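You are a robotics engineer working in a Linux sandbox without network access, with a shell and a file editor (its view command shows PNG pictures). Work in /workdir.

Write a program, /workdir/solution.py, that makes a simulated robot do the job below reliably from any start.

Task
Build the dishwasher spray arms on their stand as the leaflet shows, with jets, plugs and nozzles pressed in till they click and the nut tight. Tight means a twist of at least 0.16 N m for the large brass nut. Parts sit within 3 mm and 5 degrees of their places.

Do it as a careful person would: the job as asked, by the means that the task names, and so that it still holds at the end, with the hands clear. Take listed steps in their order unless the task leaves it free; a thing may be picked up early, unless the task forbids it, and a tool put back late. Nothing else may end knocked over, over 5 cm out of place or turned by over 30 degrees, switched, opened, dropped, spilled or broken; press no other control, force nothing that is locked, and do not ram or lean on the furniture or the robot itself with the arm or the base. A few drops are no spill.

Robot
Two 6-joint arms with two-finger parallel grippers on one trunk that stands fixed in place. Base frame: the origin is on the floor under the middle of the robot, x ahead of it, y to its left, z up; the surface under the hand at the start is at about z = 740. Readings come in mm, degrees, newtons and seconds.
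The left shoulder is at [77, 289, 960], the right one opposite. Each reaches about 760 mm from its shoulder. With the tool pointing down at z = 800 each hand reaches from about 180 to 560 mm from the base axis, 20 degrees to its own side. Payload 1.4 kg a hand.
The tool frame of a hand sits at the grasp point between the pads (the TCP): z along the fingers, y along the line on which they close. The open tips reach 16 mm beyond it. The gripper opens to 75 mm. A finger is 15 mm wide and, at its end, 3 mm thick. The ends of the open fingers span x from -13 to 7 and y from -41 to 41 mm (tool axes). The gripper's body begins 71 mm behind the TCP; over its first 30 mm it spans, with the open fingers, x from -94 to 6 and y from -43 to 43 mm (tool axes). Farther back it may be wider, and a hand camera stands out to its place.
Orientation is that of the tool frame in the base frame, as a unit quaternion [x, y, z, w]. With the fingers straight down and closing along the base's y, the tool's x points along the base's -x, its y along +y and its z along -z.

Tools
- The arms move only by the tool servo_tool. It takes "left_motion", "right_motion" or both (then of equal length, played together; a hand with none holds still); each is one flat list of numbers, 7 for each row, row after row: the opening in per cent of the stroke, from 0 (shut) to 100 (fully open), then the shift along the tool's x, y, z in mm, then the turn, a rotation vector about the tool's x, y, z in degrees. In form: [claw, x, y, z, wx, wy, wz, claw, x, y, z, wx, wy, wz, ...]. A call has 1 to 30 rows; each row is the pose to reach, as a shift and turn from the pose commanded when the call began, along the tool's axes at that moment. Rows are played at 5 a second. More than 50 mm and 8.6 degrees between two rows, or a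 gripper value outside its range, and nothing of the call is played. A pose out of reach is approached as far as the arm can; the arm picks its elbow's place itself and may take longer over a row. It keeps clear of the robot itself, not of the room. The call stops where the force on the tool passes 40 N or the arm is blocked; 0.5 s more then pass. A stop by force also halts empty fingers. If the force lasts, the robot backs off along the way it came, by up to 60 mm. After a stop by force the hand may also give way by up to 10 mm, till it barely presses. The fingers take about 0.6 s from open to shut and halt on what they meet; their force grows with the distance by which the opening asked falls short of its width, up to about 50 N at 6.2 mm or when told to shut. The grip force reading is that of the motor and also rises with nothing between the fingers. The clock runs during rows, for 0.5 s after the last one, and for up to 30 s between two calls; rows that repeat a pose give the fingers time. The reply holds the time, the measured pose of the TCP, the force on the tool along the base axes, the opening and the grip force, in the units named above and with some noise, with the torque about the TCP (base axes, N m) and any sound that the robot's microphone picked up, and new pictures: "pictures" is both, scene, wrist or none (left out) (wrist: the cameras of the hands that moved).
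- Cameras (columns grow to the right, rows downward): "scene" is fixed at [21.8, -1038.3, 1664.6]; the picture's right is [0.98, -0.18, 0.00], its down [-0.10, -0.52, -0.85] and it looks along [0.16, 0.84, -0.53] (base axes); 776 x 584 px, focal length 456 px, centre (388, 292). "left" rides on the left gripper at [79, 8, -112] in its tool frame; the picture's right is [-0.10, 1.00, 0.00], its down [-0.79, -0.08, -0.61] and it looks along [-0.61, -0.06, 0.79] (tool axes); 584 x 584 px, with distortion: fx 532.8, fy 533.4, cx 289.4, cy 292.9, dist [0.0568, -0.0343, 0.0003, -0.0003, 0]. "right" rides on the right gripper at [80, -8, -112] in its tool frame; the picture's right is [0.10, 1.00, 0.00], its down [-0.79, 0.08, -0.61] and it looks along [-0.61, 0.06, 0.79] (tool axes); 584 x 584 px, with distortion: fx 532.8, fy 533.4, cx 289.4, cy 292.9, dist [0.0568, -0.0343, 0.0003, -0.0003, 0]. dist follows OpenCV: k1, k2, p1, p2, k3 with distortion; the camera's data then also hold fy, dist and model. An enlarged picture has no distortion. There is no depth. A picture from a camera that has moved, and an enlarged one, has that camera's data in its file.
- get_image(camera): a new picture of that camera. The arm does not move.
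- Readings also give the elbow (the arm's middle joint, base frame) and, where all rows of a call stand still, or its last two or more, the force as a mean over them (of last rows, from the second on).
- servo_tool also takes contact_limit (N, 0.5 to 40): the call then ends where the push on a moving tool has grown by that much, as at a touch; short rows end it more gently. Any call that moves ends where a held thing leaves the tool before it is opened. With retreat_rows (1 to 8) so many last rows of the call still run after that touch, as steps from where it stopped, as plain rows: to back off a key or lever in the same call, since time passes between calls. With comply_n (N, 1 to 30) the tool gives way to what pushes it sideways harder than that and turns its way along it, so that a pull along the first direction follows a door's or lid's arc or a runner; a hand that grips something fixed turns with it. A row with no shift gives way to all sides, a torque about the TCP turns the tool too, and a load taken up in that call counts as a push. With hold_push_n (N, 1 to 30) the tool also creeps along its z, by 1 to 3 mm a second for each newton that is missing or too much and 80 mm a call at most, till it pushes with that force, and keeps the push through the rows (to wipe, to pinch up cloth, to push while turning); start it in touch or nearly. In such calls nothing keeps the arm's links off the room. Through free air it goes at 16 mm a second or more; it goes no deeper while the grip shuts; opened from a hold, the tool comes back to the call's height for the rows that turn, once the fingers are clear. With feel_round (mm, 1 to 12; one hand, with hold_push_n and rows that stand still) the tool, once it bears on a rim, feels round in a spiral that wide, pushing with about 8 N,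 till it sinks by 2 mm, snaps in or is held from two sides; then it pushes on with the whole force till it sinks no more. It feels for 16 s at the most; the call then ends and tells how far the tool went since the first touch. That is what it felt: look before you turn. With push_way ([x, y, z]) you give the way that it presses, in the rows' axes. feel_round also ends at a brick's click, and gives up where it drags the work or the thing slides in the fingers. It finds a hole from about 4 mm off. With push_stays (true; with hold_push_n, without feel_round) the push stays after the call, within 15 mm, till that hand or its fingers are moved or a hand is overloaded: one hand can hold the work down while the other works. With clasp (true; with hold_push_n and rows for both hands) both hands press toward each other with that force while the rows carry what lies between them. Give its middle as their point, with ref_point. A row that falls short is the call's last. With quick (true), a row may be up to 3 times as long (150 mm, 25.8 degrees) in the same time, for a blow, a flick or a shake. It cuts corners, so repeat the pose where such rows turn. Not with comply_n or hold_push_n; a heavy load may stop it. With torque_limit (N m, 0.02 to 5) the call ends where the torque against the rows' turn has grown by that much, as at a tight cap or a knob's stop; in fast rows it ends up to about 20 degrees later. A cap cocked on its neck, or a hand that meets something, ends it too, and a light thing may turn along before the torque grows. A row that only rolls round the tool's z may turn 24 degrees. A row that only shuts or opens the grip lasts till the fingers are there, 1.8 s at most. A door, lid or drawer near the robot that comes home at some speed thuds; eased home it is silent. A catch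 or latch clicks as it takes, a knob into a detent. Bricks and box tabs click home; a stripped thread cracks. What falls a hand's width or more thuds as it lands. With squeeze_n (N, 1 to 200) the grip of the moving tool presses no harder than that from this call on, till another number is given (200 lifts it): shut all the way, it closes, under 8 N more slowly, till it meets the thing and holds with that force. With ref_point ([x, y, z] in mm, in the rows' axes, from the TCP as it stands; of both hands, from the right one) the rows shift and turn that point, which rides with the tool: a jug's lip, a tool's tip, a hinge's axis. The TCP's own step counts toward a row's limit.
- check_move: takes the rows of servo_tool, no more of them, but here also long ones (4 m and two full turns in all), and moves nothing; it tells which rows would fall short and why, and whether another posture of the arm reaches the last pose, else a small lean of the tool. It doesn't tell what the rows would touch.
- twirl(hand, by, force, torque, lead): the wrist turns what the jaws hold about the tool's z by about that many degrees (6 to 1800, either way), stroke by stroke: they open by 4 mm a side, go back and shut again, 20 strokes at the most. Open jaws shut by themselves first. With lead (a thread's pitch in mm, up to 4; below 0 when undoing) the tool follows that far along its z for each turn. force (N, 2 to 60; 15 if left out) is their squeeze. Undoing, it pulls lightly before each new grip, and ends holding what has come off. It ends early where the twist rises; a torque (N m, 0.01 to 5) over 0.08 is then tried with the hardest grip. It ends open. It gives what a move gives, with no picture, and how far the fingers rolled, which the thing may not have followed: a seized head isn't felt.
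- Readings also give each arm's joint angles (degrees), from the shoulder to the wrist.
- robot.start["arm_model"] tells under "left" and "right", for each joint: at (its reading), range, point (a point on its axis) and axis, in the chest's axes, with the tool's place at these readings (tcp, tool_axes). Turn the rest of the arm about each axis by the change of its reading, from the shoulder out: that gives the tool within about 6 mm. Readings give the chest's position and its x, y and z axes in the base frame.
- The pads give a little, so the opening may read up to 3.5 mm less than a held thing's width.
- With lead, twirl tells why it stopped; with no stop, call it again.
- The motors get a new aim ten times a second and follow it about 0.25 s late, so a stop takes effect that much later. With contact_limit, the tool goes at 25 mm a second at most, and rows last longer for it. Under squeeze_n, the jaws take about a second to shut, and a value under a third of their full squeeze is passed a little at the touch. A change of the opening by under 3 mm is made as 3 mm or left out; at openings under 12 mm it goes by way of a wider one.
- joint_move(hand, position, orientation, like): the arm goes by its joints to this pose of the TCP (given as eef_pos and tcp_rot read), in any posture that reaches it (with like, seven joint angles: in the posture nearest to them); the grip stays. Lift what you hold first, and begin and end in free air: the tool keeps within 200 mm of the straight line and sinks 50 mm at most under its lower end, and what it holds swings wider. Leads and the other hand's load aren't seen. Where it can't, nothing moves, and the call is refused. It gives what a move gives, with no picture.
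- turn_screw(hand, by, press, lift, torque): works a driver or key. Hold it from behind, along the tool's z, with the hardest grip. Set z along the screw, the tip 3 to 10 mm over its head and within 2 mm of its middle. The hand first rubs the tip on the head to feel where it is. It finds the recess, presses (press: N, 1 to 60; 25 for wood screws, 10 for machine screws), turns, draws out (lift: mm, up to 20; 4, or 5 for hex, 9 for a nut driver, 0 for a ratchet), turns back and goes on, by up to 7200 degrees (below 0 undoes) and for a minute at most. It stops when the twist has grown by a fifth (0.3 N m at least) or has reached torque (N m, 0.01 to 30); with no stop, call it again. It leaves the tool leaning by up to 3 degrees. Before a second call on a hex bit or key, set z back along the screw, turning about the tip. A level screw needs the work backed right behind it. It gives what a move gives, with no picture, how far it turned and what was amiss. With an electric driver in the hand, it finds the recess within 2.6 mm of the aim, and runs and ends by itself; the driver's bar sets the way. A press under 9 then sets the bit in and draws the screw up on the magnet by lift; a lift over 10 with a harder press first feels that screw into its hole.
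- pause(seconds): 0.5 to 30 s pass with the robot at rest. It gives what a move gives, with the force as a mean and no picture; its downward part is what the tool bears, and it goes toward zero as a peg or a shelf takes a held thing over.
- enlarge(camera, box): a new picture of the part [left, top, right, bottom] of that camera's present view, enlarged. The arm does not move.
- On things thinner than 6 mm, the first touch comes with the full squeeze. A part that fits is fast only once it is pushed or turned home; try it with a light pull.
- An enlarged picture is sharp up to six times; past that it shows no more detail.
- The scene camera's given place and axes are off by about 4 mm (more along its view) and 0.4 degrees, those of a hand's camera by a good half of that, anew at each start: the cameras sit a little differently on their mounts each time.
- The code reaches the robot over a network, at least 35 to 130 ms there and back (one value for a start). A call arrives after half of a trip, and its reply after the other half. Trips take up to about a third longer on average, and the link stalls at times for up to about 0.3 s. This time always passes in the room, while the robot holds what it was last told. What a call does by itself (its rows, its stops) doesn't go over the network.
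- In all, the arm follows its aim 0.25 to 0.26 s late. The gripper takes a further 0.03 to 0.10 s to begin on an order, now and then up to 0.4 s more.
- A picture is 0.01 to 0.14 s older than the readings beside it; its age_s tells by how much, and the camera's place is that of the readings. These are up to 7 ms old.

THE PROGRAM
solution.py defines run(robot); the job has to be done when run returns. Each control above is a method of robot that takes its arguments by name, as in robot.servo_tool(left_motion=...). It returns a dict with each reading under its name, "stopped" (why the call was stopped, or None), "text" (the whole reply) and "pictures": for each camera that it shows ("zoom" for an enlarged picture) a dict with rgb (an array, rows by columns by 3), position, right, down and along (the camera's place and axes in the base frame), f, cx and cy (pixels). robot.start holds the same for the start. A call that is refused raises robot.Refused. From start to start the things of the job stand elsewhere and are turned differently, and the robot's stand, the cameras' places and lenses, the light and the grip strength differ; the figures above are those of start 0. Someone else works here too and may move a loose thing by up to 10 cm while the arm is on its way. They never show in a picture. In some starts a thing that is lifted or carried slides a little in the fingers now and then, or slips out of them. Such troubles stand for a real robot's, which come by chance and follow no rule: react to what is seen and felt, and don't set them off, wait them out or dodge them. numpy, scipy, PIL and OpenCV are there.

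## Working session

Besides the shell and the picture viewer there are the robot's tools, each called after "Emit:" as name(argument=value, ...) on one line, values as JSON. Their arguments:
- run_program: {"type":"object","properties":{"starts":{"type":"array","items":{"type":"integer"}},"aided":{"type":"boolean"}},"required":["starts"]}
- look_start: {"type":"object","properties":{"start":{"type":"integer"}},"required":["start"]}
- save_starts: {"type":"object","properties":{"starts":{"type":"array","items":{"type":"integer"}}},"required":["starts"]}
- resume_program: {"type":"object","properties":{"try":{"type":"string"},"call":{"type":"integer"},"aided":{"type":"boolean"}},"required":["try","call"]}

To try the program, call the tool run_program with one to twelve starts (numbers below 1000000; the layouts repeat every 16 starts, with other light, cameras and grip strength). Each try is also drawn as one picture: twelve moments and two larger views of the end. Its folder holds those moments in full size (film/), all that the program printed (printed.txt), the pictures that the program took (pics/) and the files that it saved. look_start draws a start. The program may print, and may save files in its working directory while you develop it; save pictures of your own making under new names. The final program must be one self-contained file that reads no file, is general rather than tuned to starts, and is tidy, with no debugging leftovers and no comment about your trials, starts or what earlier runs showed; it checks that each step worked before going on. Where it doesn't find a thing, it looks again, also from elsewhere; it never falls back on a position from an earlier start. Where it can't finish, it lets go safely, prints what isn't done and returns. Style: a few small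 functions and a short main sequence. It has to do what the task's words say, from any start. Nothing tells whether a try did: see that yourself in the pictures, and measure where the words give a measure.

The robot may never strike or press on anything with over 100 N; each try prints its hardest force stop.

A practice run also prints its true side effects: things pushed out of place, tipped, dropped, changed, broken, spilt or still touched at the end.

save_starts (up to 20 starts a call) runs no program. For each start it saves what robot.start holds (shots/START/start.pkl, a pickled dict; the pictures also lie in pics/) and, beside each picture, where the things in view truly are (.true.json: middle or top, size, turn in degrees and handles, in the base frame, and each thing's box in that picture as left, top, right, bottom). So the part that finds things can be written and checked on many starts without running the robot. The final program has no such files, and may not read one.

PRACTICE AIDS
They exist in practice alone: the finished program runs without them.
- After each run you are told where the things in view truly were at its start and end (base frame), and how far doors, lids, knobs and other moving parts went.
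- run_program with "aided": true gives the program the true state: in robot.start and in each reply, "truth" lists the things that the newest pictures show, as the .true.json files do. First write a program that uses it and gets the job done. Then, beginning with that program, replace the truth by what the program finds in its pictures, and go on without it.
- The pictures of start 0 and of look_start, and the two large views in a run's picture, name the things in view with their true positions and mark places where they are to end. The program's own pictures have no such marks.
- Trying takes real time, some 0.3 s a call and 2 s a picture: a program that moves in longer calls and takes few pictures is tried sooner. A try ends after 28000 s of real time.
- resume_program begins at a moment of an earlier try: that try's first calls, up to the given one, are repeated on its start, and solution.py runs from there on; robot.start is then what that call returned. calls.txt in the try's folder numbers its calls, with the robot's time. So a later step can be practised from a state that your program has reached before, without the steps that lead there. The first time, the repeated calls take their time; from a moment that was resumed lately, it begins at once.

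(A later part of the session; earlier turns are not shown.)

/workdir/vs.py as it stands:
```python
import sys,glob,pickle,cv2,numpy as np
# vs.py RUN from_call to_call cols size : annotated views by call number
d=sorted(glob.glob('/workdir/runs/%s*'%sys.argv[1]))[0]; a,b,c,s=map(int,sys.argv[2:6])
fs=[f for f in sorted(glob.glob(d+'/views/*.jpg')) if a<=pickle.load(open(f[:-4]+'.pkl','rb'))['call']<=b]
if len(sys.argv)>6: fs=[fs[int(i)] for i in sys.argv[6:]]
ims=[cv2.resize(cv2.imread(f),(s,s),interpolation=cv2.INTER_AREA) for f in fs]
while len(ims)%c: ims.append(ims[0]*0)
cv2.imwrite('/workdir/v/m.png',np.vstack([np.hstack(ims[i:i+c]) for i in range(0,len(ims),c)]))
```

View /workdir/v/m.png

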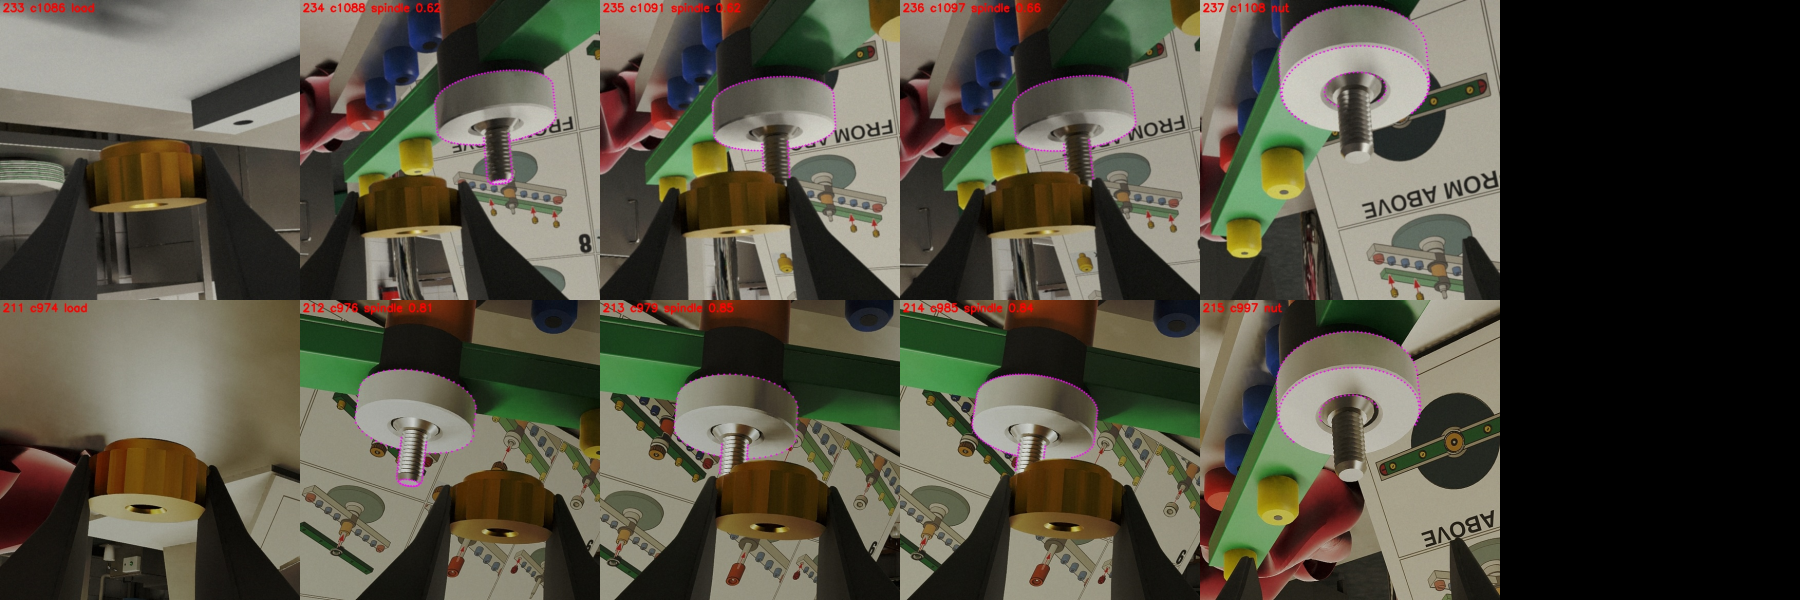

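```bash
cd /workdir; grep -E " (nut |stroke|STOP|TROUBLE|FAILED)" runs/044_start80/notes.txt | sed -n '26,60p' | cut -c1-110; python vs.py 044_start80 1000 1135 5 360 0 1 2 3 4 5 6 8 11 -1; for s in 81 82 84 85 86 87 88 89; do echo $s; grep -E " (nut \[|stroke [0-9]|STOP)" runs/044_start$s/notes.txt | tail -7 | sed -E 's/^\[[0-9]+ [0-9]+s\]//; s/STOP stopped in (row [0-9]+).*/\1/; s/snap//; s/\[\]//' | tr '\n' '|' | tr -s ' '; echo; done
```

```text
[960 3499s] stroke 4 6.79 29.1 [-0.14, 0.2, 0.12] snap
[964 3521s] stroke 5 6.29 29.1 [-0.1, 0.21, 0.08] snap
[967 3530s] nut [535.68 -78.59 880.25] 5.8 0.75 0.78 []
[969 3548s] stroke 6 5.8 29.1 [-0.14, 0.24, 0.09] snap
[973 3571s] stroke 7 5.29 29.3 [-0.12, 0.24, 0.1] snap
[977 3594s] stroke 8 4.79 29.1 [-0.1, 0.23, 0.1] snap
[980 3602s] nut [535.61 -78.26 878.68] 4.31 0.77 0.76 []
[982 3620s] stroke 9 4.31 29.1 [-0.12, 0.19, 0.1] snap
[986 3642s] stroke 10 3.81 29.1 [-0.14, 0.19, 0.11] snap
[990 3671s] stroke 11 3.31 29.1 [-0.13, 0.22, 0.1] snap
[993 3681s] nut [535.21 -78.39 877.26] 2.85 0.78 0.77 []
[995 3706s] stroke 12 2.85 29.1 [-0.1, 0.2, 0.1] snap
[999 3733s] stroke 13 2.35 29.1 [-0.13, 0.2, 0.15] snap
[1003 3763s] stroke 14 1.84 29.1 [-0.09, 0.24, 0.15] snap
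[1006 3774s] nut [535.43 -78.29 875.77] 1.46 0.8 0.79 []
[1008 3805s] stroke 15 1.46 29.1 [-0.08, 0.17, 0.1] snap
[1012 3821s] STOP stopped in row 4 (right hand): the torque grew by the amount asked; the commanded pose is no
[1012 3821s] stroke 16 0.96 29.3 [0.02, 0.09, -0.08] snap
[1016 3829s] STOP stopped in row 5 (right hand): the torque grew by the amount asked; the commanded pose is no
[1016 3829s] stroke 17 0.46 29.0 [-0.05, -0.04, -0.09] snap
[1018 3832s] nut [534.99 -80.21 875.9 ] 1.12 0.8 0.81 []
[1020 3834s] nut [534.4  -79.74 873.84] 0.85 0.78 0.82 []
[1024 3850s] stroke 18 0.85 0.0 [0.06, 0.01, 0.05] snap
[1028 3865s] STOP stopped in row 5 (right hand): the torque grew by the amount asked; the commanded pose is no
[1028 3865s] stroke 19 0.35 29.3 [0.1, 0.14, -0.13] snap
[1032 3873s] STOP stopped in row 4 (right hand): the torque grew by the amount asked; the commanded pose is no
[1032 3873s] stroke 20 -0.16 29.4 [0.05, 0.09, -0.02] snap
[1034 3876s] nut [534.78 -80.15 874.4 ] 1.02 0.81 0.81 []
[1036 3879s] nut [535.05 -78.85 874.3 ] 1.06 0.73 0.79 []
[1039 3893s] stroke 21 1.06 0.0 [0.07, 0.05, 0.06] snap
[1043 3908s] STOP stopped in row 5 (right hand): the torque grew by the amount asked; the commanded pose is no
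[1043 3908s] stroke 22 0.56 29.3 [0.04, 0.05, -0.11] snap
[1047 3916s] STOP stopped in row 5 (right hand): the torque grew by the amount asked; the commanded pose is no
[1047 3916s] stroke 23 0.06 29.0 [-0.01, -0.03, -0.04] snap
[1049 3919s] nut [534.51 -79.87 875.71] 1.13 0.8 0.79 []
81
 nut [594.59 59.49 875.88] -0.11 0.73 0.74 | stroke 30 -0.11 29.0 [-0.01, 0.2, 0.12] | row 17| stroke 31 -0.39 30.9 [0.09, -0.12, -0.14] | row 7| stroke 32 -0.66 29.0 [0.07, -0.11, -0.12] | nut [594.31 58.77 874.48] -0.59 0.62 0.71 |
82
 nut [582.18 -7.37 874.08] 0.12 0.8 0.76 [([579.0, -5.0, 876.0], 30.0)]| stroke 30 0.12 28.9 [-0.04, 0.23, 0.16] | row 17| stroke 31 -0.16 30.8 [0.07, 0.08, -0.07] | row 7| stroke 32 -0.44 29.2 [-0.06, -0.05, -0.15] | nut [580.28 -9.23 872.96] -0.24 0.74 0.73 [([579.0, -5.0, 875.0], -123.0)]|
84
 stroke 20 0.89 31.0 [-0.03, 0.12, 0.1] | nut [527.81 -27.88 875.44] 0.43 0.77 0.77 | row 22| stroke 21 0.43 29.1 [-0.03, 0.04, -0.1] | row 6| stroke 22 0.01 29.1 [0.05, 0.03, -0.05] | nut [527.53 -29.33 874.28] 0.12 0.74 0.84 |
85
 stroke 17 0.74 29.2 [-0.15, 0.18, 0.13] | nut [492.04 1.01 875.38] 0.25 0.66 0.82 | row 23| stroke 18 0.25 29.4 [0.02, -0.03, -0.06] | row 6| stroke 19 -0.2 29.2 [0.08, 0.02, -0.11] | nut [492.24 -0.73 874.66] 0.21 0.62 0.85 |
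86
 stroke 17 0.13 29.0 [0.05, 0.24, 0.11] | nut [457.45 159.26 876.39] -0.41 0.76 0.79 | row 13| stroke 18 -0.41 29.0 [0.01, 0.01, 0.06] | row 4| stroke 19 -0.92 29.3 [0.12, -0.04, -0.05] | nut [456.91 158.63 875.89] -0.26 0.67 0.77 |
87
 stroke 17 0.6 29.2 [-0.05, 0.19, 0.08] | nut [486.55 -55.04 875.08] 0.05 0.76 0.81 | row 15| stroke 18 0.05 29.2 [0.09, -0.03, 0.0] | row 7| stroke 19 -0.45 29.2 [0.09, 0.14, -0.03] | nut [486.65 -57.87 874.39] -0.04 0.6 0.84 |
88
 stroke 31 0.3 30.8 [-0.02, 0.02, 0.09] | row 11| stroke 32 0.03 29.5 [0.0, -0.09, 0.0] | nut [622.72 102.39 871.95] 0.04 0.72 0.78 | row 3| stroke 33 0.04 28.8 [-0.03, -0.07, 0.05] | nut [622.06 99.47 872.46] -0.3 0.69 0.75 |
89
 stroke 20 0.63 31.0 [0.01, 0.01, 0.1] | nut [530.01 -68.87 875.58] 0.29 0.76 0.82 | row 22| stroke 21 0.29 10.2 [0.05, 0.01, -0.03] | row 3| stroke 22 -0.12 29.0 [0.05, 0.21, -0.1] | nut [529.9 -71.19 873.76] 0.12 0.75 0.79 |
```

View /workdir/v/m.png

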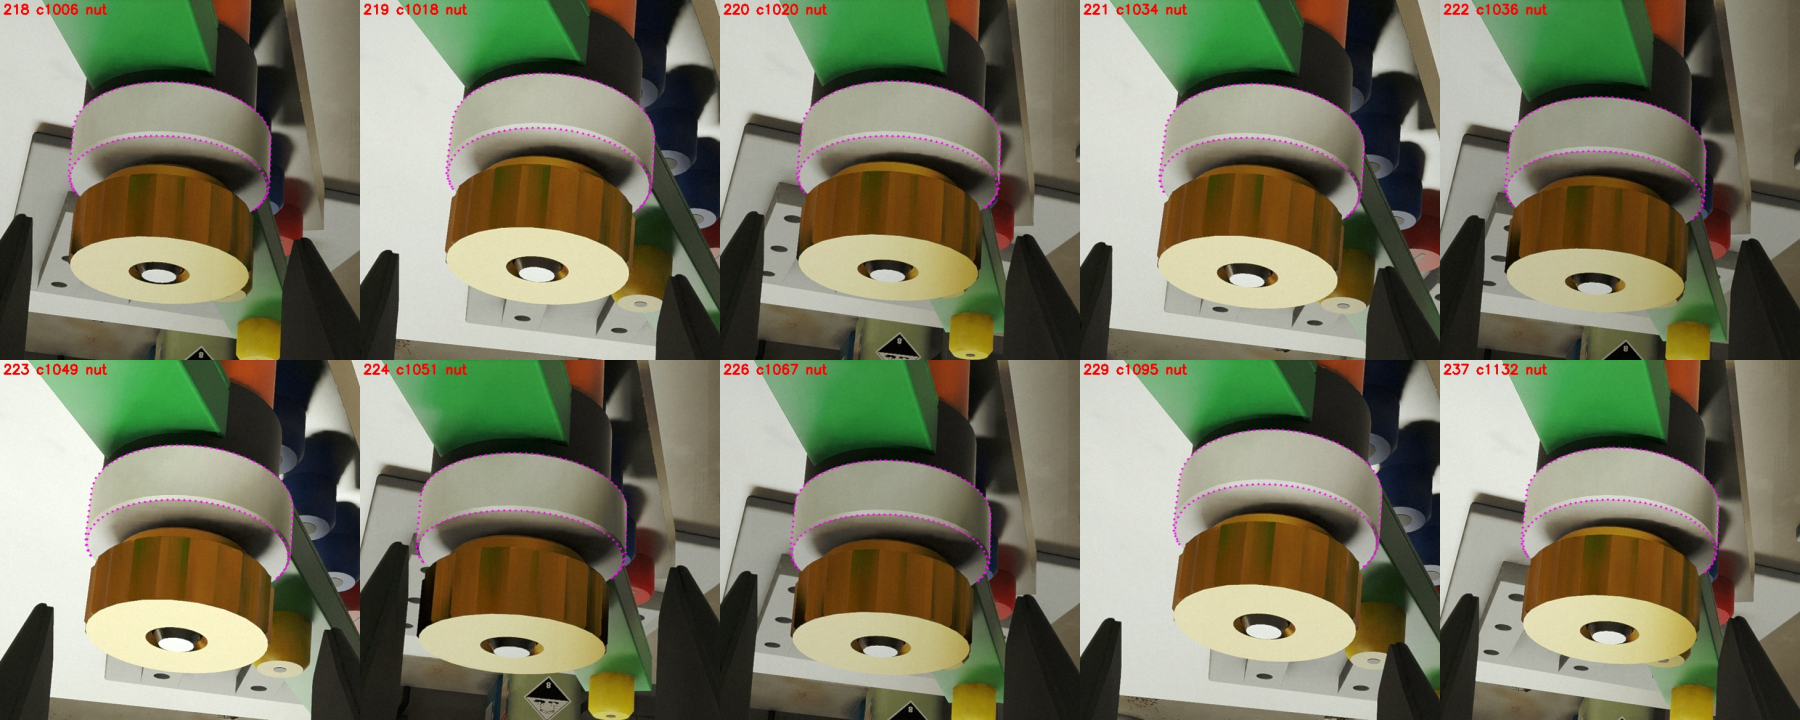

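```bash
cd /workdir && wc -l src/*.py && cat mk.sh && cat src/i_build.py
```

```text
   393 src/a_core.py
   161 src/b_view.py
   288 src/c_fit.py
   128 src/d_world.py
    98 src/e_find.py
   218 src/f_bench.py
   160 src/g_plan.py
   141 src/h_handle.py
   510 src/i_build.py
    61 src/w_main.py
     1 src/x0.py
     8 src/x1.py
    21 src/x2.py
    36 src/x3.py
    15 src/x4.py
    42 src/x5.py
    82 src/z_dev.py
  2363 total
#!/bin/bash
cd /workdir; cat src/[a-w]_*.py src/z_dev.py $(for x in "$@"; do echo src/$x.py; done) > solution.py; python -m py_compile solution.py


# ---------------------------------------------------------------- threading things on the spindle

SEATS = (45, 61, 87, 110, 123, 135.5)       # the middles of what is on the spindle, over the table
ALL_ROUND = np.arange(0, 360, 10) * DEG


def move_stand(bench, place):
    """Takes note of where the stand, with all that is on it, has been seen."""
    stand = bench.stand
    shift = pose(flat(place - stand.place))
    for thing in [stand] + bench.built:
        thing.T = shift @ thing.T


def find_stand(bench):
    """Looks for the stand and the arms on it from above, in case that they have moved."""
    before = bench.stand.T
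    for aside in (0.6, -0.6, 1.3, -1.3, 0):
        view = bench.sight(before[:3, 3] + UP * 35, 350, aside)
        for thing in bench.built:
            view.hide(thing.shape, thing.T, 3)
        T, score = max(find_fixture([view], STAND, TABLE, lambda points: bench.unclaimed(points) & (norm(points - before[:3, 3]) < 160)),
                       fit([view], STAND, before, near(before, (8, 8, 0.1), (0.1, 0.1, 3)), (5, 2.5, 1.5)), key=best_fit)
        note('find stand', score, (T - before)[:3, 3])  #D
        if score > (0.12 if bench.arms() else 0.22):
            move_stand(bench, T[:3, 3])
            view.unmask()
            with contextlib.suppress(Trouble):
                return find_angles(bench, view)
            move_stand(bench, before[:3, 3])
    raise Trouble("the stand was not found")


def draw_nearer(bench):
    """Slides the stand a little toward the robot if it stands at the very end of the arms' reach."""
    stand, toward, grip = bench.stand, heading(np.pi), np.array([-2.0, 0.0, 5.0])
    hand = min(bench.hands, key=lambda hand: norm(stand.place - hand.base))
    way = min(norm((stand.place - hand.base)[:2]) - 582, 38 - norm(stand.place - bench.home))

    def in_the_way(place):
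        return (any(thing.top_at(place + circle(82, 0, count=90)).any() for thing in bench.loose(REST, JET_BOARD, NOZZLE_BOARD))
                or any(norm(flat(part.place - place)) < 84 + part.shape.radius for part in bench.loose(*PARTS)))

    while way > 8 and in_the_way(stand.place + toward * way):
        way -= 4
    if way <= 8:
        return
    bench.travel(hand, hand.solve(placed(leaning(bearing(stand.place - hand.base), 48 * DEG), grip, stand.place + UP * 64)), 45)
    hand.grip(0, 200)
    start = hand.where(grip)
    for force in np.arange(3, 24, 1.5):
        if abs(hand.opening - 13) < 4 and (left := way + 4 - (hand.where(grip) - start) @ toward) > 2:
            hand.push(grip, toward * force, min(left, 12))
            note('draw', force, hand.where(grip) - start, hand.reply[hand.name + '_wrist_force'], hand.opening)  #D
    move_stand(bench, stand.place + toward * ((hand.where(grip) - start) @ toward))
    hand.grip(45)
    hand.withdraw()
    find_stand(bench)
    note('drawn', way, stand.place - bench.home); tr('stand')  #D


def spindle_end(bench, hand):
    """Where the foot of the spindle is, by its upper end as seen past the thing in the hand."""
    start, bodies = bench.stand.T, SPINDLE.bodies
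    shown = np.vstack([carry(start, block(19, 19, 100, 152)), hand.where(hand.load.place + block(18, 18, -18, 18))])
    view = refit_load(hand, hand.close_up(shown))
    if bench.built:
        last = bench.built[-1].shape
        collar = last.bodies[last.is_arm] + UP * SEATS[len(bench.built) - 1]
        bodies = [collar, bodies[0].clip((-9, -9, collar[:, 2].max()), None), *bodies[1:]]
    shape = Shape("spindle", None, bodies, SPINDLE.rims)
    T, score = seek(view, shape, start, 10, near(start, (3, 3, 3), (0.2, 0.2, 0.2)))
    note('spindle', T[:3, 3], T[:3, 3] - bench.stand.place, score, 'load', hand.where(hand.load.place) - T[:3, 3], (hand.pose() @ hand.load.T)[:2, 2] / DEG); show(view, view.load, (shape, T), text='spindle %.2f' % score)  #D
    if score < 0.33:
        raise Trouble("the spindle is not where it was")
    return carry(T, UP * 140) - UP * 140


def over_spindle(bench, shape, leans, seat):
    """Holds a thing beside the spindle's end. Gives the hand, its azimuth and the foot of the spindle."""
    clear = 152 - shape.bottom
    goal = Goal(pose(bench.stand.place + UP * seat), leans, ALL_ROUND, np.linspace(2, clear + 3 - seat, 5))
    hand, tool = fetch(bench, shape, goal)
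    azimuth = bearing(tool[:3, 1]) - np.pi / 2
    asides = [heading(azimuth + side) * (shape.width / 2 + 14) for side in (np.pi / 2, -np.pi / 2)]
    aside = min(asides, key=lambda aside: norm(goal.T[:3, 3] + aside - hand.base))
    bench.travel(hand, hand.solve(upright(hand.load.T, bench.stand.place + UP * clear + aside, azimuth)))
    foot = spindle_end(bench, hand)
    if (short := foot[2] + clear - hand.where(hand.load.place)[2]) > 1:
        hand.slide(UP * (short + 3))
    return hand, azimuth, foot


def seated(view, shape, T):
    """The pose of a thing that should sit here on the spindle; None if the picture does not show it."""
    found, score = seek(view, shape, T, 8, near(T, (3, 3, 3), (2, 2, 3)))
    note('seated', (found - T)[:3, 3], found[:3, 2], score); show(view, (shape, found), text='seated %.2f' % score); tr(shape.name[-4:] + '|stand')  #D
    return frame(T[:3, 3], UP, found[:3, 0]) if score > 0.3 and abs(found[2, 3] - T[2, 3]) < 6 else None


def thread(bench, shape):
    """Slides a ring, the spacer or a spray arm down the spindle."""
    seat = SEATS[len(bench.built)]
    leans = {lean: abs(lean - 35) / 25 for lean in range(25, 46 if shape.is_arm else 51, 5)}
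    hand, azimuth, foot = over_spindle(bench, shape, leans, seat)

    def tool(height):
        return upright(hand.load.T, foot + UP * height, azimuth)

    hand.glide(tool(152 - shape.bottom), pace=8)
    hover, entered = 149 - shape.bottom, max(106 - shape.bottom, seat + 1)
    for _ in range(4):
        hand.settle(tool(hover), hand.load.place, 0.9, UP, 2.5, tries=4)
        hand.glide(tool(entered), pace=5)
        miss = hand.where(hand.load.place) - foot - UP * entered
        note('entered', miss, hand.reply[hand.name + '_wrist_force'])  #D
        if entered + miss[2] + shape.bottom > 138 or norm(miss[:2]) > 9:
            hand.slide(UP * 35)
            raise Trouble(f"the {shape.name} does not go on the spindle")
        if miss[2] < 9:
            break
        hand.glide(tool(hover := 134 - shape.bottom), pace=5)       # it has jammed: lift it free, and set it straight
    foot += flat(miss) * (norm(miss[:2]) > 2)
    with contextlib.suppress(Stopped):      # from here on it can only slide down to its seat
        hand.glide(tool(seat + 1), pace=7)
    note('down', hand.where(hand.load.place) - foot, hand.reply[hand.name + '_wrist_force'])  #D
    T = frame(bench.stand.place + UP * seat, UP, release(hand).T[:3, 0])
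    found = seated(hand.close_up(carry(T, block(60 if shape.is_arm else 26, 26, -26, 26))), shape, T)
    if found is None and (found := seated(bench.sight(T[:3, 3], 260, 0), shape, T)) is None:
        raise Trouble(f"the {shape.name} does not sit in its place")
    bench.built.append(Thing(shape, found))
    bench.things.append(bench.built[-1])


# ---------------------------------------------------------------- turning the spray arms

def find_angles(bench, view):
    """Measures which way the spray arms point, the upper one first."""
    for arm in bench.arms()[::-1]:
        starts = [pose(arm.place) @ turn(2, bearing(arm.T[:3, 0]) + angle * DEG) for angle in range(-88, 92, 4)]
        starts = sorted(starts, key=lambda T: clearness(view, arm.shape, T, 4))[-3:]
        T, score = max((fit([view], arm.shape, T, near(T, (1.5, 1.5, 0.5), (0.7, 0.7, 3)), (5, 3, 1.5, 1)) for T in starts), key=best_fit)
        note('angle', arm.shape.name, bearing(T[:3, 0]) / DEG, (T - arm.T)[:3, 3], score); show(view, (arm.shape, T), text='angle %.2f' % score)  #D
        if sum(colours_shown(view, arm.shape, T @ turn(2, np.pi))) > sum(colours_shown(view, arm.shape, T)) + 0.6:
            T = T @ turn(2, np.pi)
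        note('colours', np.array(colours_shown(view, arm.shape, T)), np.array(colours_shown(view, arm.shape, T @ turn(2, np.pi))))  #D
        if score > 0.37:
            arm.T = frame(arm.place, UP, T[:3, 0])
        elif arm is bench.arms()[-1]:
            raise Trouble(f"the {arm.shape.name} was not seen on the stand")
        view.hide(arm.shape, arm.T, 2)


def pushes(bench, arm, start, angle):
    """The ways to push an arm round by an angle with the shut fingertips: (cost, hand, path)."""
    way, level = np.sign(angle), arm.place + UP * (arm.shape.top - 12)
    after = Thing(arm.shape, arm.T @ turn(2, angle))
    for hand, end, lean, aside in itertools.product([hand for hand in bench.hands if not hand.load], (0, np.pi), (20, 45), (-40, 0, 40)):
        axes = leaning(bearing(arm.place - hand.base) + aside * DEG, lean * DEG)

        def posture(turned, height=0):
            return hand.solve(placed(axes, PINCH + (0, 0, 3), level + heading(start + end + turned) * 90 + UP * height), 3 * DEG)

        def lag(thing, turned, gap, heights):
            """How far behind the bar the fingertips are when they have this gap to it."""
            room = Room([bench.table, thing], hand, 0)
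            for behind in np.arange(8, 40, 1.5) * DEG:
                path = [posture(turned - way * behind, height) for height in heights]
                if all(q is not None for q in path) and room.clearance(*path) > gap:
                    return behind
            return np.nan

        if any(posture(turned) is None for turned in (-way * 0.4, angle - way * 0.25)):
            continue
        first, last = -way * lag(arm, 0, 7, (0, 15, 30)), angle - way * lag(after, angle, 0, (0,))
        if np.isnan(first + last):
            continue
        path = [posture(first, height) for height in (45, 30, 18, 8)]
        path += [posture(turned) for turned in np.linspace(first, last, int(abs(last - first) / (5 * DEG)) + 3)]
        path += [posture(last - way * 0.1, height) for height in (0, 15, 30, 45)]
        if all(q is not None for q in path):
            gap = Room([thing for thing in bench.things if thing is not arm], hand, 0).clearance(*path[::2])
            if gap > 3:
                yield max(hand.strain(q) for q in path) + np.exp(-gap / 6) + 3 * abs(angle - last) + abs(hand.q - path[0]).max() / 3, hand, path


def swing(bench, arm, target, within):
    """Pushes a spray arm round till it points this way."""
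    for _ in range(8):
        now = bearing(arm.T[:3, 0])
        angle = (target - now + np.pi) % (2 * np.pi) - np.pi
        note('swing', now / DEG, target / DEG)  #D
        if abs(angle) < within:
            return
        steps = [np.clip(angle, -most * DEG, most * DEG) for most in (110, 70, 40, 20)]
        for step in dict.fromkeys(steps + [-np.sign(angle) * most * DEG for most in (110, 70)]):
            if ways := list(pushes(bench, arm, now, step)):
                break
        else:
            raise Trouble(f"the {arm.shape.name} cannot be turned")
        _, hand, path = min(ways, key=cheapest)
        bench.travel(hand, path[0], 0)
        arm.T = arm.T @ turn(2, step)
        hand.follow(path[1:-4] + path[-5:-4] * 2 + path[-4:])
        find_angles(bench, bench.sight(arm.place, 300, 0))
    raise Trouble(f"the {arm.shape.name} does not turn as it should")


def line_up(bench):
    """Turns the rinse arm till it lies along the wash arm."""
    find_angles(bench, bench.sight(bench.arms()[1].place, 300, 0))
    for _ in range(4):
        lower, upper = (bearing(arm.T[:3, 0]) for arm in bench.arms())
        note('line up', half_turn(lower - upper) / DEG); tr('arm$')  #D
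        if abs(half_turn(lower - upper)) < 3.5 * DEG:
            return
        swing(bench, bench.arms()[1], upper + half_turn(lower - upper), 3 * DEG)
    raise Trouble("the spray arms are not in line")


# ---------------------------------------------------------------- jets, plugs and nozzles

def rocking(arm):
    """The angle by which a bar, loose on the spindle, gives way to a light push."""
    return 0.88 / arm.shape.top


def tilted(arm, T, hole):
    """The turn that a firm push at this hole gives a bar; the plastic one yields more."""
    angle = rocking(arm) * (1.28 if arm.shape.colour else 1)
    return twist([0, 0, 0, *np.cross(UP, T[:3, 0]) * np.sign(hole[0]) * angle])


def hole_goal(arm, hole, shape):
    across = bearing(arm.T[:3, 1]) + np.r_[-45:46:15, 135:226:15] * DEG
    leans = {-46: 0, -52: 0.3} | ({-22: 0, -34: 0} if shape is PLUG else {})
    return Goal(pose(carry(arm.T, hole) + UP * 7) @ tilted(arm, arm.T, hole), leans, across, (0, 14, 32))


def next_hole(bench, arm, shape):
    """Chooses the hole that is filled next; turns the arm first if that pays."""
    holes = [hole for hole, part in arm.shape.holes if part is shape]
    holder = bench.holder()
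    side = holder.side if holder else np.sign(np.median([thing.place[1] for thing in bench.search(shape)]))

    def costs(T):
        now, arm.T = arm.T, T
        planners = [Planner(bench, shape, hole_goal(arm, hole, shape)._replace(leans={-46: 0})) for hole in holes]
        arm.T = now
        return [min([7] + [cost + (3 if holder else 1.5) * (hand.side != side) for (hand, _), cost in planner.onward.items()])
                for planner in planners]

    if min(now := costs(arm.T)) > 1.2:
        turns = {angle: costs(arm.T @ turn(2, angle * DEG)) for angle in range(-165, 181, 15) if angle}
        angle = min(turns, key=lambda angle: min(turns[angle]) + np.mean(turns[angle]) / 2 + abs(angle) / 300)
        note('holes', np.array(now), angle, np.array(turns[angle]))  #D
        if min(turns[angle]) < min(now) - 0.8:
            swing(bench, arm, bearing(arm.T[:3, 0]) + angle * DEG, 7 * DEG)
            now = costs(arm.T)
    note('holes', np.array(now))  #D
    return holes[np.argmin(now)]


def stem_tip(hand):
    return carry(hand.load.T, UP * hand.load.shape.bottom)


def look_at_hole(hand, arm, hole, T):
    """A picture of the held part, a hole and its neighbours, for the bar in this pose."""
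    return refit_load(hand, hand.close_up(carry(T, hole + block(66 if arm.shape.colour else 46, 18, 0, 20))))


def well_seen(arm, score):
    """Whether a fit is to be trusted; bare steel has fainter edges than coloured plastic."""
    return score > (0.52 if arm.shape.colour else 0.33)


def measure(hand, arm, hole, level, spread):
    """Measures the held part and the bar, whose height is known to this spread, in one picture. Gives the bar's pose."""
    view = look_at_hole(hand, arm, hole, level)
    fits = []
    for angle in (0, 7, -7, 14, -14, 22, -22, 30, -30):
        start = level @ turn(2, angle * DEG)
        fits.append(seek(view, arm.shape, start, 8, near(start, (0.6, 0.6, spread), (0.1, 0.1, 0.75), start[:3, :3])))
        if fits[-1][1] > 0.55:
            break
    T, score = max(fits, key=best_fit)
    rel = inverse(T) @ hand.pose() @ hand.load.T; note('measure', carry(rel, UP * hand.load.shape.bottom) - hole, rel[:2, 2] / DEG, (T - arm.T)[:3, 3], round(bearing(T[:3, 0]) / DEG, 1), len(fits), score); show(view, view.load, (arm.shape, T), text='aim %.2f' % score)  #D
    if not well_seen(arm, score):
        raise Trouble(f"the {arm.shape.name} is not where it was")
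    arm.T = frame(arm.place, UP, T[:3, 0])
    return frame(T[:3, 3], UP, T[:3, 0])


def aim(hand, arm, spot, azimuth):
    """Brings the stem's tip just over a spot on the bar, tilted as the bar will tilt. Gives the pose of the level bar."""
    level = arm.T
    for attempt in range(9):
        level = measure(hand, arm, spot, level, 0.05 if attempt else 1)
        tip, funnel = stem_tip(hand), carry(level, spot) - UP * 0.5
        axes, slope = tilted(arm, level, spot) @ upright(hand.load.T, funnel, azimuth), hand.arc(tip) / hand.arc(tip)[2]
        off = hand.where(tip) - funnel
        landing = norm((off - slope * off[2])[:2])
        note('landing', landing, off[2])  #D
        if landing < 0.45 + 0.05 * attempt and off[2] < 7.5:
            return level
        if off[2] > 10.5:
            hand.glide(placed(axes, tip, funnel + slope * 6.5))
            hand.settle(placed(axes, tip, funnel + slope * 6), tip, 0.7, unit(slope), 1.2, 0.8 * DEG, tries=3)
        else:
            hand.settle(placed(axes, tip, funnel + slope * 4.5), tip, 0.3, unit(slope), 1.2, 1.2 * DEG, tries=4)
    raise Trouble(f"the {hand.load.shape.name} cannot be brought over its hole")


def stem_miss(hand, arm, hole, level):
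    """How far the stem's tip is from the hole's mouth while it bears on the bar; None if the picture does not tell."""
    def bearing_on(depth):
        reach = hand.where(stem_tip(hand)) - level[:3, 3]
        swung, spot = turn(2, bearing(reach * hole[0])), (np.sign(hole[0]) * norm(reach[:2]), 0, hole[2])
        return placed(tilted(arm, swung, hole) @ swung, spot, level[:3, 3] + reach + UP * depth)

    view = look_at_hole(hand, arm, hole, bearing_on(0))
    T, score = max((seek(view, arm.shape, T, reach, near(T, (2.5, 3, 3), (3, 1.5, 2), T[:3, :3]))
                    for T, reach in ((bearing_on(0.7), 5), (bearing_on(7), 5), (bearing_on(0.7), 12))), key=best_fit)
    note('miss', carry(inverse(T), hand.where(stem_tip(hand))) - hole, (inverse(level) @ T)[:2, 2] / DEG, carry(inverse(level), carry(T, hole)) - hole, score); show(view, view.load, (arm.shape, T), text='miss %.2f' % score)  #D
    miss, ray = hand.where(stem_tip(hand)) - carry(T, hole), hand.where(stem_tip(hand)) - view.eye
    afloat = np.clip(miss @ T[:3, 2] - 0.4, 0, 1.5)     # the tip bears on the bar, so this is an error in distance
    return miss - ray * afloat / (ray @ T[:3, 2]) if well_seen(arm, score) else None


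def bear_down(hand, arm, spot, level):
    """Sets the stem's tip on a spot of the bar, and follows it down till the bar resists."""
    give, point = (abs(spot[0]) - 16) * rocking(arm), carry(level, spot)
    hand.sink(stem_tip(hand), (hand.where(stem_tip(hand)) - point)[2] + 2)
    way = -UP * give + unit(flat(level[:3, 3] - point)) * 0.05 * give
    hand.descend(stem_tip(hand), [point - UP * 1.5 + way * share for share in np.linspace(0, 1, int(give / 4) + 2)[1:]])
    note('descended', carry(inverse(level), hand.where(stem_tip(hand))) - spot, hand.reply[hand.name + '_wrist_force'])  #D


def find_mouth(hand, arm, hole, level):
    """Slides the stem's tip over the bar into the hole's mouth. Tells whether it is there."""
    inward = unit(flat(level[:3, 3] - carry(level, hole)))
    for attempt in range(6):
        if (miss := stem_miss(hand, arm, hole, level)) is None:
            return not arm.shape.colour
        along, across = miss @ inward, np.cross(inward, miss)[2]
        if norm(miss[:2]) < 0.7 + 0.1 * attempt or miss[2] < -3 and norm(miss[:2]) < 2:
            return True
        if abs(across) > 4:
            break
        # the bar swings along with a sideways move, unless the tip slides along it at the same time
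        shift = -flat(miss) + inward * 4.5 * (abs(across) > 1 and abs(along) < 2.5)
        hand.settle(pose(shift + UP * 0.1 * (shift @ inward)) @ hand.pose(), stem_tip(hand), 0.3, UP, 1, tries=4)
    return False


def press(hand):
    """Presses harder and harder. Tells whether there was a click."""
    tip, start = stem_tip(hand), hand.where(stem_tip(hand))
    for force in (7, 13, 17, 21):
        if "snap" in hand.sounds or (start - hand.where(tip))[2] > 11 + force:
            break
        with contextlib.suppress(Stopped):
            hand.push(tip, -UP * force)
        note('push', force, hand.where(tip) - start, hand.reply[hand.name + '_wrist_force'], hand.opening)  #D
    hand.push(tip, -UP, rows=2)
    return "snap" in hand.sounds


def grip_higher(hand, level, hole, azimuth):
    """Takes hold of a part that stands half way in its hole a little farther up."""
    part, tip, pressing = hand.load, stem_tip(hand), hand.pose()
    hand.glide(placed(upright(part.T, level[:3, 3], azimuth), tip, carry(level, hole) + UP * (part.shape.bottom + 7)), pace=6)
    standing = hand.pose() @ part.T
    hand.grip(part.shape.width + 5)
    hand.settle(up(hand.pose(), 2.3), PINCH, 0.5, tries=5)
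    hand.grip(0)
    part.T = squared(part.shape, inverse(hand.pose()) @ standing)
    refit_load(hand)
    hand.glide(up(pressing, 3), pace=6)


def click_in(hand, arm, hole, azimuth):
    """One go at a hole. Tells whether the part has clicked in."""
    inboard = 6.5 if hand.load.shape is NOZZLE else 0      # a first touch at the mouth would flick the light bar away
    spot = hole - (np.sign(hole[0]) * inboard, 0, 0)
    level, hand.sounds = aim(hand, arm, spot, azimuth), ""
    bear_down(hand, arm, spot, level)
    if find_mouth(hand, arm, hole, level):
        for regrips_left in (2, 1, 0):
            if press(hand):
                return True
            miss = stem_miss(hand, arm, hole, level)
            if miss is None or miss[2] > -4.5 or norm(miss[:2]) > 2.5 or not regrips_left:
                break
            grip_higher(hand, level, hole, azimuth)     # the stem is in, but the fingertips have met the bar
    mouth = carry(level, hole)
    for height in (-3, 22):     # held upright, the stem comes out without taking the bar along
        hand.glide(placed(upright(hand.load.T, mouth, azimuth), stem_tip(hand), mouth + UP * height), pace=6)
    return False


def press_in(bench, shape):
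    """Puts one jet, plug or nozzle into the upper arm and presses it till it clicks."""
    arm = bench.arms()[-1]
    hole = next_hole(bench, arm, shape)
    hand, tool = fetch(bench, shape, hole_goal(arm, hole, shape))
    azimuth = bearing(tool[:3, 1]) - np.pi / 2
    bench.travel(hand, hand.solve(pose(UP * 24 - heading(azimuth) * 4) @ tool, -2 * DEG))
    if not any(click_in(hand, arm, hole, azimuth) for _ in range(4)):
        hand.load.badly_held = True
        raise Trouble(f"a {shape.name} does not click in")
    release(hand, 5)
    arm.shape = filled(arm.shape, hole, shape)


# ---------------------------------------------------------------- the nut

NUT_GRIP = np.array([3.0, 0.0, 14.0])
PITCH = 1.25


def set_nut(bench):
    """Sets the nut on the end of the spindle."""
    hand, azimuth, foot = over_spindle(bench, NUT, {lean: abs(lean - 35) / 25 for lean in range(25, 56, 5)}, 144)
    middle = hand.load.place
    hand.glide(upright(hand.load.T, foot + UP * 159, azimuth), pace=8)
    for _ in range(3):
        foot, arc = spindle_end(bench, hand), hand.arc(middle)
        for attempt in range(2):
            hover = upright(hand.load.T, foot + UP * 151.5 + arc / arc[2] * 4, azimuth)
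            hand.settle(hover, hand.load.place, 0.4, arc, 1.2, tries=5)
            foot = foot if attempt else spindle_end(bench, hand)
        hand.sink(middle, 11)
        refit_load(hand)
        note('nut down', hand.where(hand.load.place) - foot)  #D
        if hand.where(hand.load.place)[2] - foot[2] < 148.5:
            nut = release(hand, 14)
            nut.T = pose(bench.stand.place + UP * 144.2)
            bench.things.append(nut)
            return bench.built.append(nut)
        hand.glide(upright(hand.load.T, foot + UP * 158, azimuth), pace=6)
    raise Trouble("the nut does not go on the thread")


def measure_nut(bench, hand, middle):
    """Where the nut is, and the gap between it and the ring."""
    view = hand.close_up(middle + block(24, 24, -26, 14))
    T, sure = max((fit([view], NUT, pose(middle + UP * rise), near(pose(middle), (4, 4, 3), (0.5, 0.5, 0.5)), (4, 2, 1, 0.6, 0.4, 0.3))
                   for rise in (0, -3, 3)), key=best_fit)
    view.hide(NUT, T, 0.6)
    under = pose(T[:3, 3] + UP * (123 + TABLE - middle[2]))
    S, score = max((fit([view], RING, up(under, rise), near(under, (0.4, 0.4, 4), (0.2, 0.2, 0.2)), (2, 1, 0.6, 0.4, 0.3))
                    for rise in (0, -2, 2)), key=best_fit)
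    note('nut', T[:3, 3], T[2, 3] - S[2, 3] - 12.5, sure, score, [(x['centre'], x['yaw']) for x in truth('nut')]); show(view, (NUT, T), (RING, S), text='nut')  #D
    if sure < 0.3:
        raise Trouble("the nut is not on the spindle")
    return T[:3, 3], T[2, 3] - S[2, 3] - 12.5


def widest_stroke(bench, middle):
    """The hand, the lean and the azimuths of the longest turn about the nut."""
    ways = []
    for hand, lean in itertools.product(bench.hands, np.arange(30, 61, 5) * DEG):
        room, run = Room([thing for thing in bench.things if thing is not bench.built[-1]], hand, 46), []
        for azimuth in bearing(middle - hand.base) + np.arange(-110, 111, 5) * DEG:
            q = hand.solve(placed(leaning(azimuth, lean), NUT_GRIP, middle), 6 * DEG)
            run = run + [azimuth] if q is not None and hand.strain(q) < 1.5 and room.clearance(q) > 2 else []
            ways.append((abs(lean - 35 * DEG) / (2 * DEG) - min(len(run), 30), hand, lean, run))
    return min(ways, key=cheapest)[1:]


def tighten(bench):
    """Screws the nut down, stroke by stroke, till it resists with well over the twist that is asked."""
    nut = bench.built[-1]
    hand, lean, azimuths = widest_stroke(bench, bench.stand.place + UP * 136)
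    note('stroke', hand.name, lean / DEG, len(azimuths) * 5)  #D
    if len(azimuths) < 6:
        raise Trouble("the nut is out of reach")

    def tool(azimuth):
        return placed(leaning(azimuth, lean), NUT_GRIP, middle + UP)

    middle, halfway = nut.place, len(azimuths) // 2
    bench.travel(hand, hand.solve(up(tool(azimuths[halfway]), 22)), 46)
    middle, _ = measure_nut(bench, hand, middle)
    hand.glide(tool(azimuths[halfway]), pace=7)
    hand.follow([hand.solve(tool(azimuth), -3 * DEG) for azimuth in azimuths[halfway:]])
    advance, stops = PITCH * (azimuths[-1] - azimuths[0]) / (2 * np.pi), 0
    for stroke in range(int(18 / advance)):
        if stroke % 3 == 0:
            middle, gap = measure_nut(bench, hand, middle)
            nut.T = pose(bench.stand.place + UP * (SEATS[-1] + gap))
            hand.settle(tool(azimuths[-1]), NUT_GRIP, 1.5, tries=1)
        hand.grip(0, 25, 6)
        try:
            hand.follow([hand.solve(tool(azimuth), -3 * DEG) for azimuth in azimuths[-2::-1]], **({"torque_limit": 0.25} if gap < 1.5 else {}))
            stops = 0
        except Stopped:
            stops += gap < 1.5
        note('stroke', stroke, gap, hand.opening, hand.reply[hand.name + '_moment'], hand.sounds)  #D
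        hand.grip(46, 200, 3)
        if stops >= 2 and measure_nut(bench, hand, middle)[1] < 0.7:
            return hand.withdraw()
        middle, gap = middle - UP * min(advance, max(gap, 0)), gap - advance
        now = azimuths[0] + (bearing(hand.pose()[:3, 1]) - np.pi / 2 - azimuths[0] + 1) % (2 * np.pi) - 1
        hand.follow([hand.solve(tool(azimuth), -3 * DEG) for azimuth in azimuths if azimuth > now or azimuth == azimuths[-1]])
    raise Trouble("the nut does not get tight")
```

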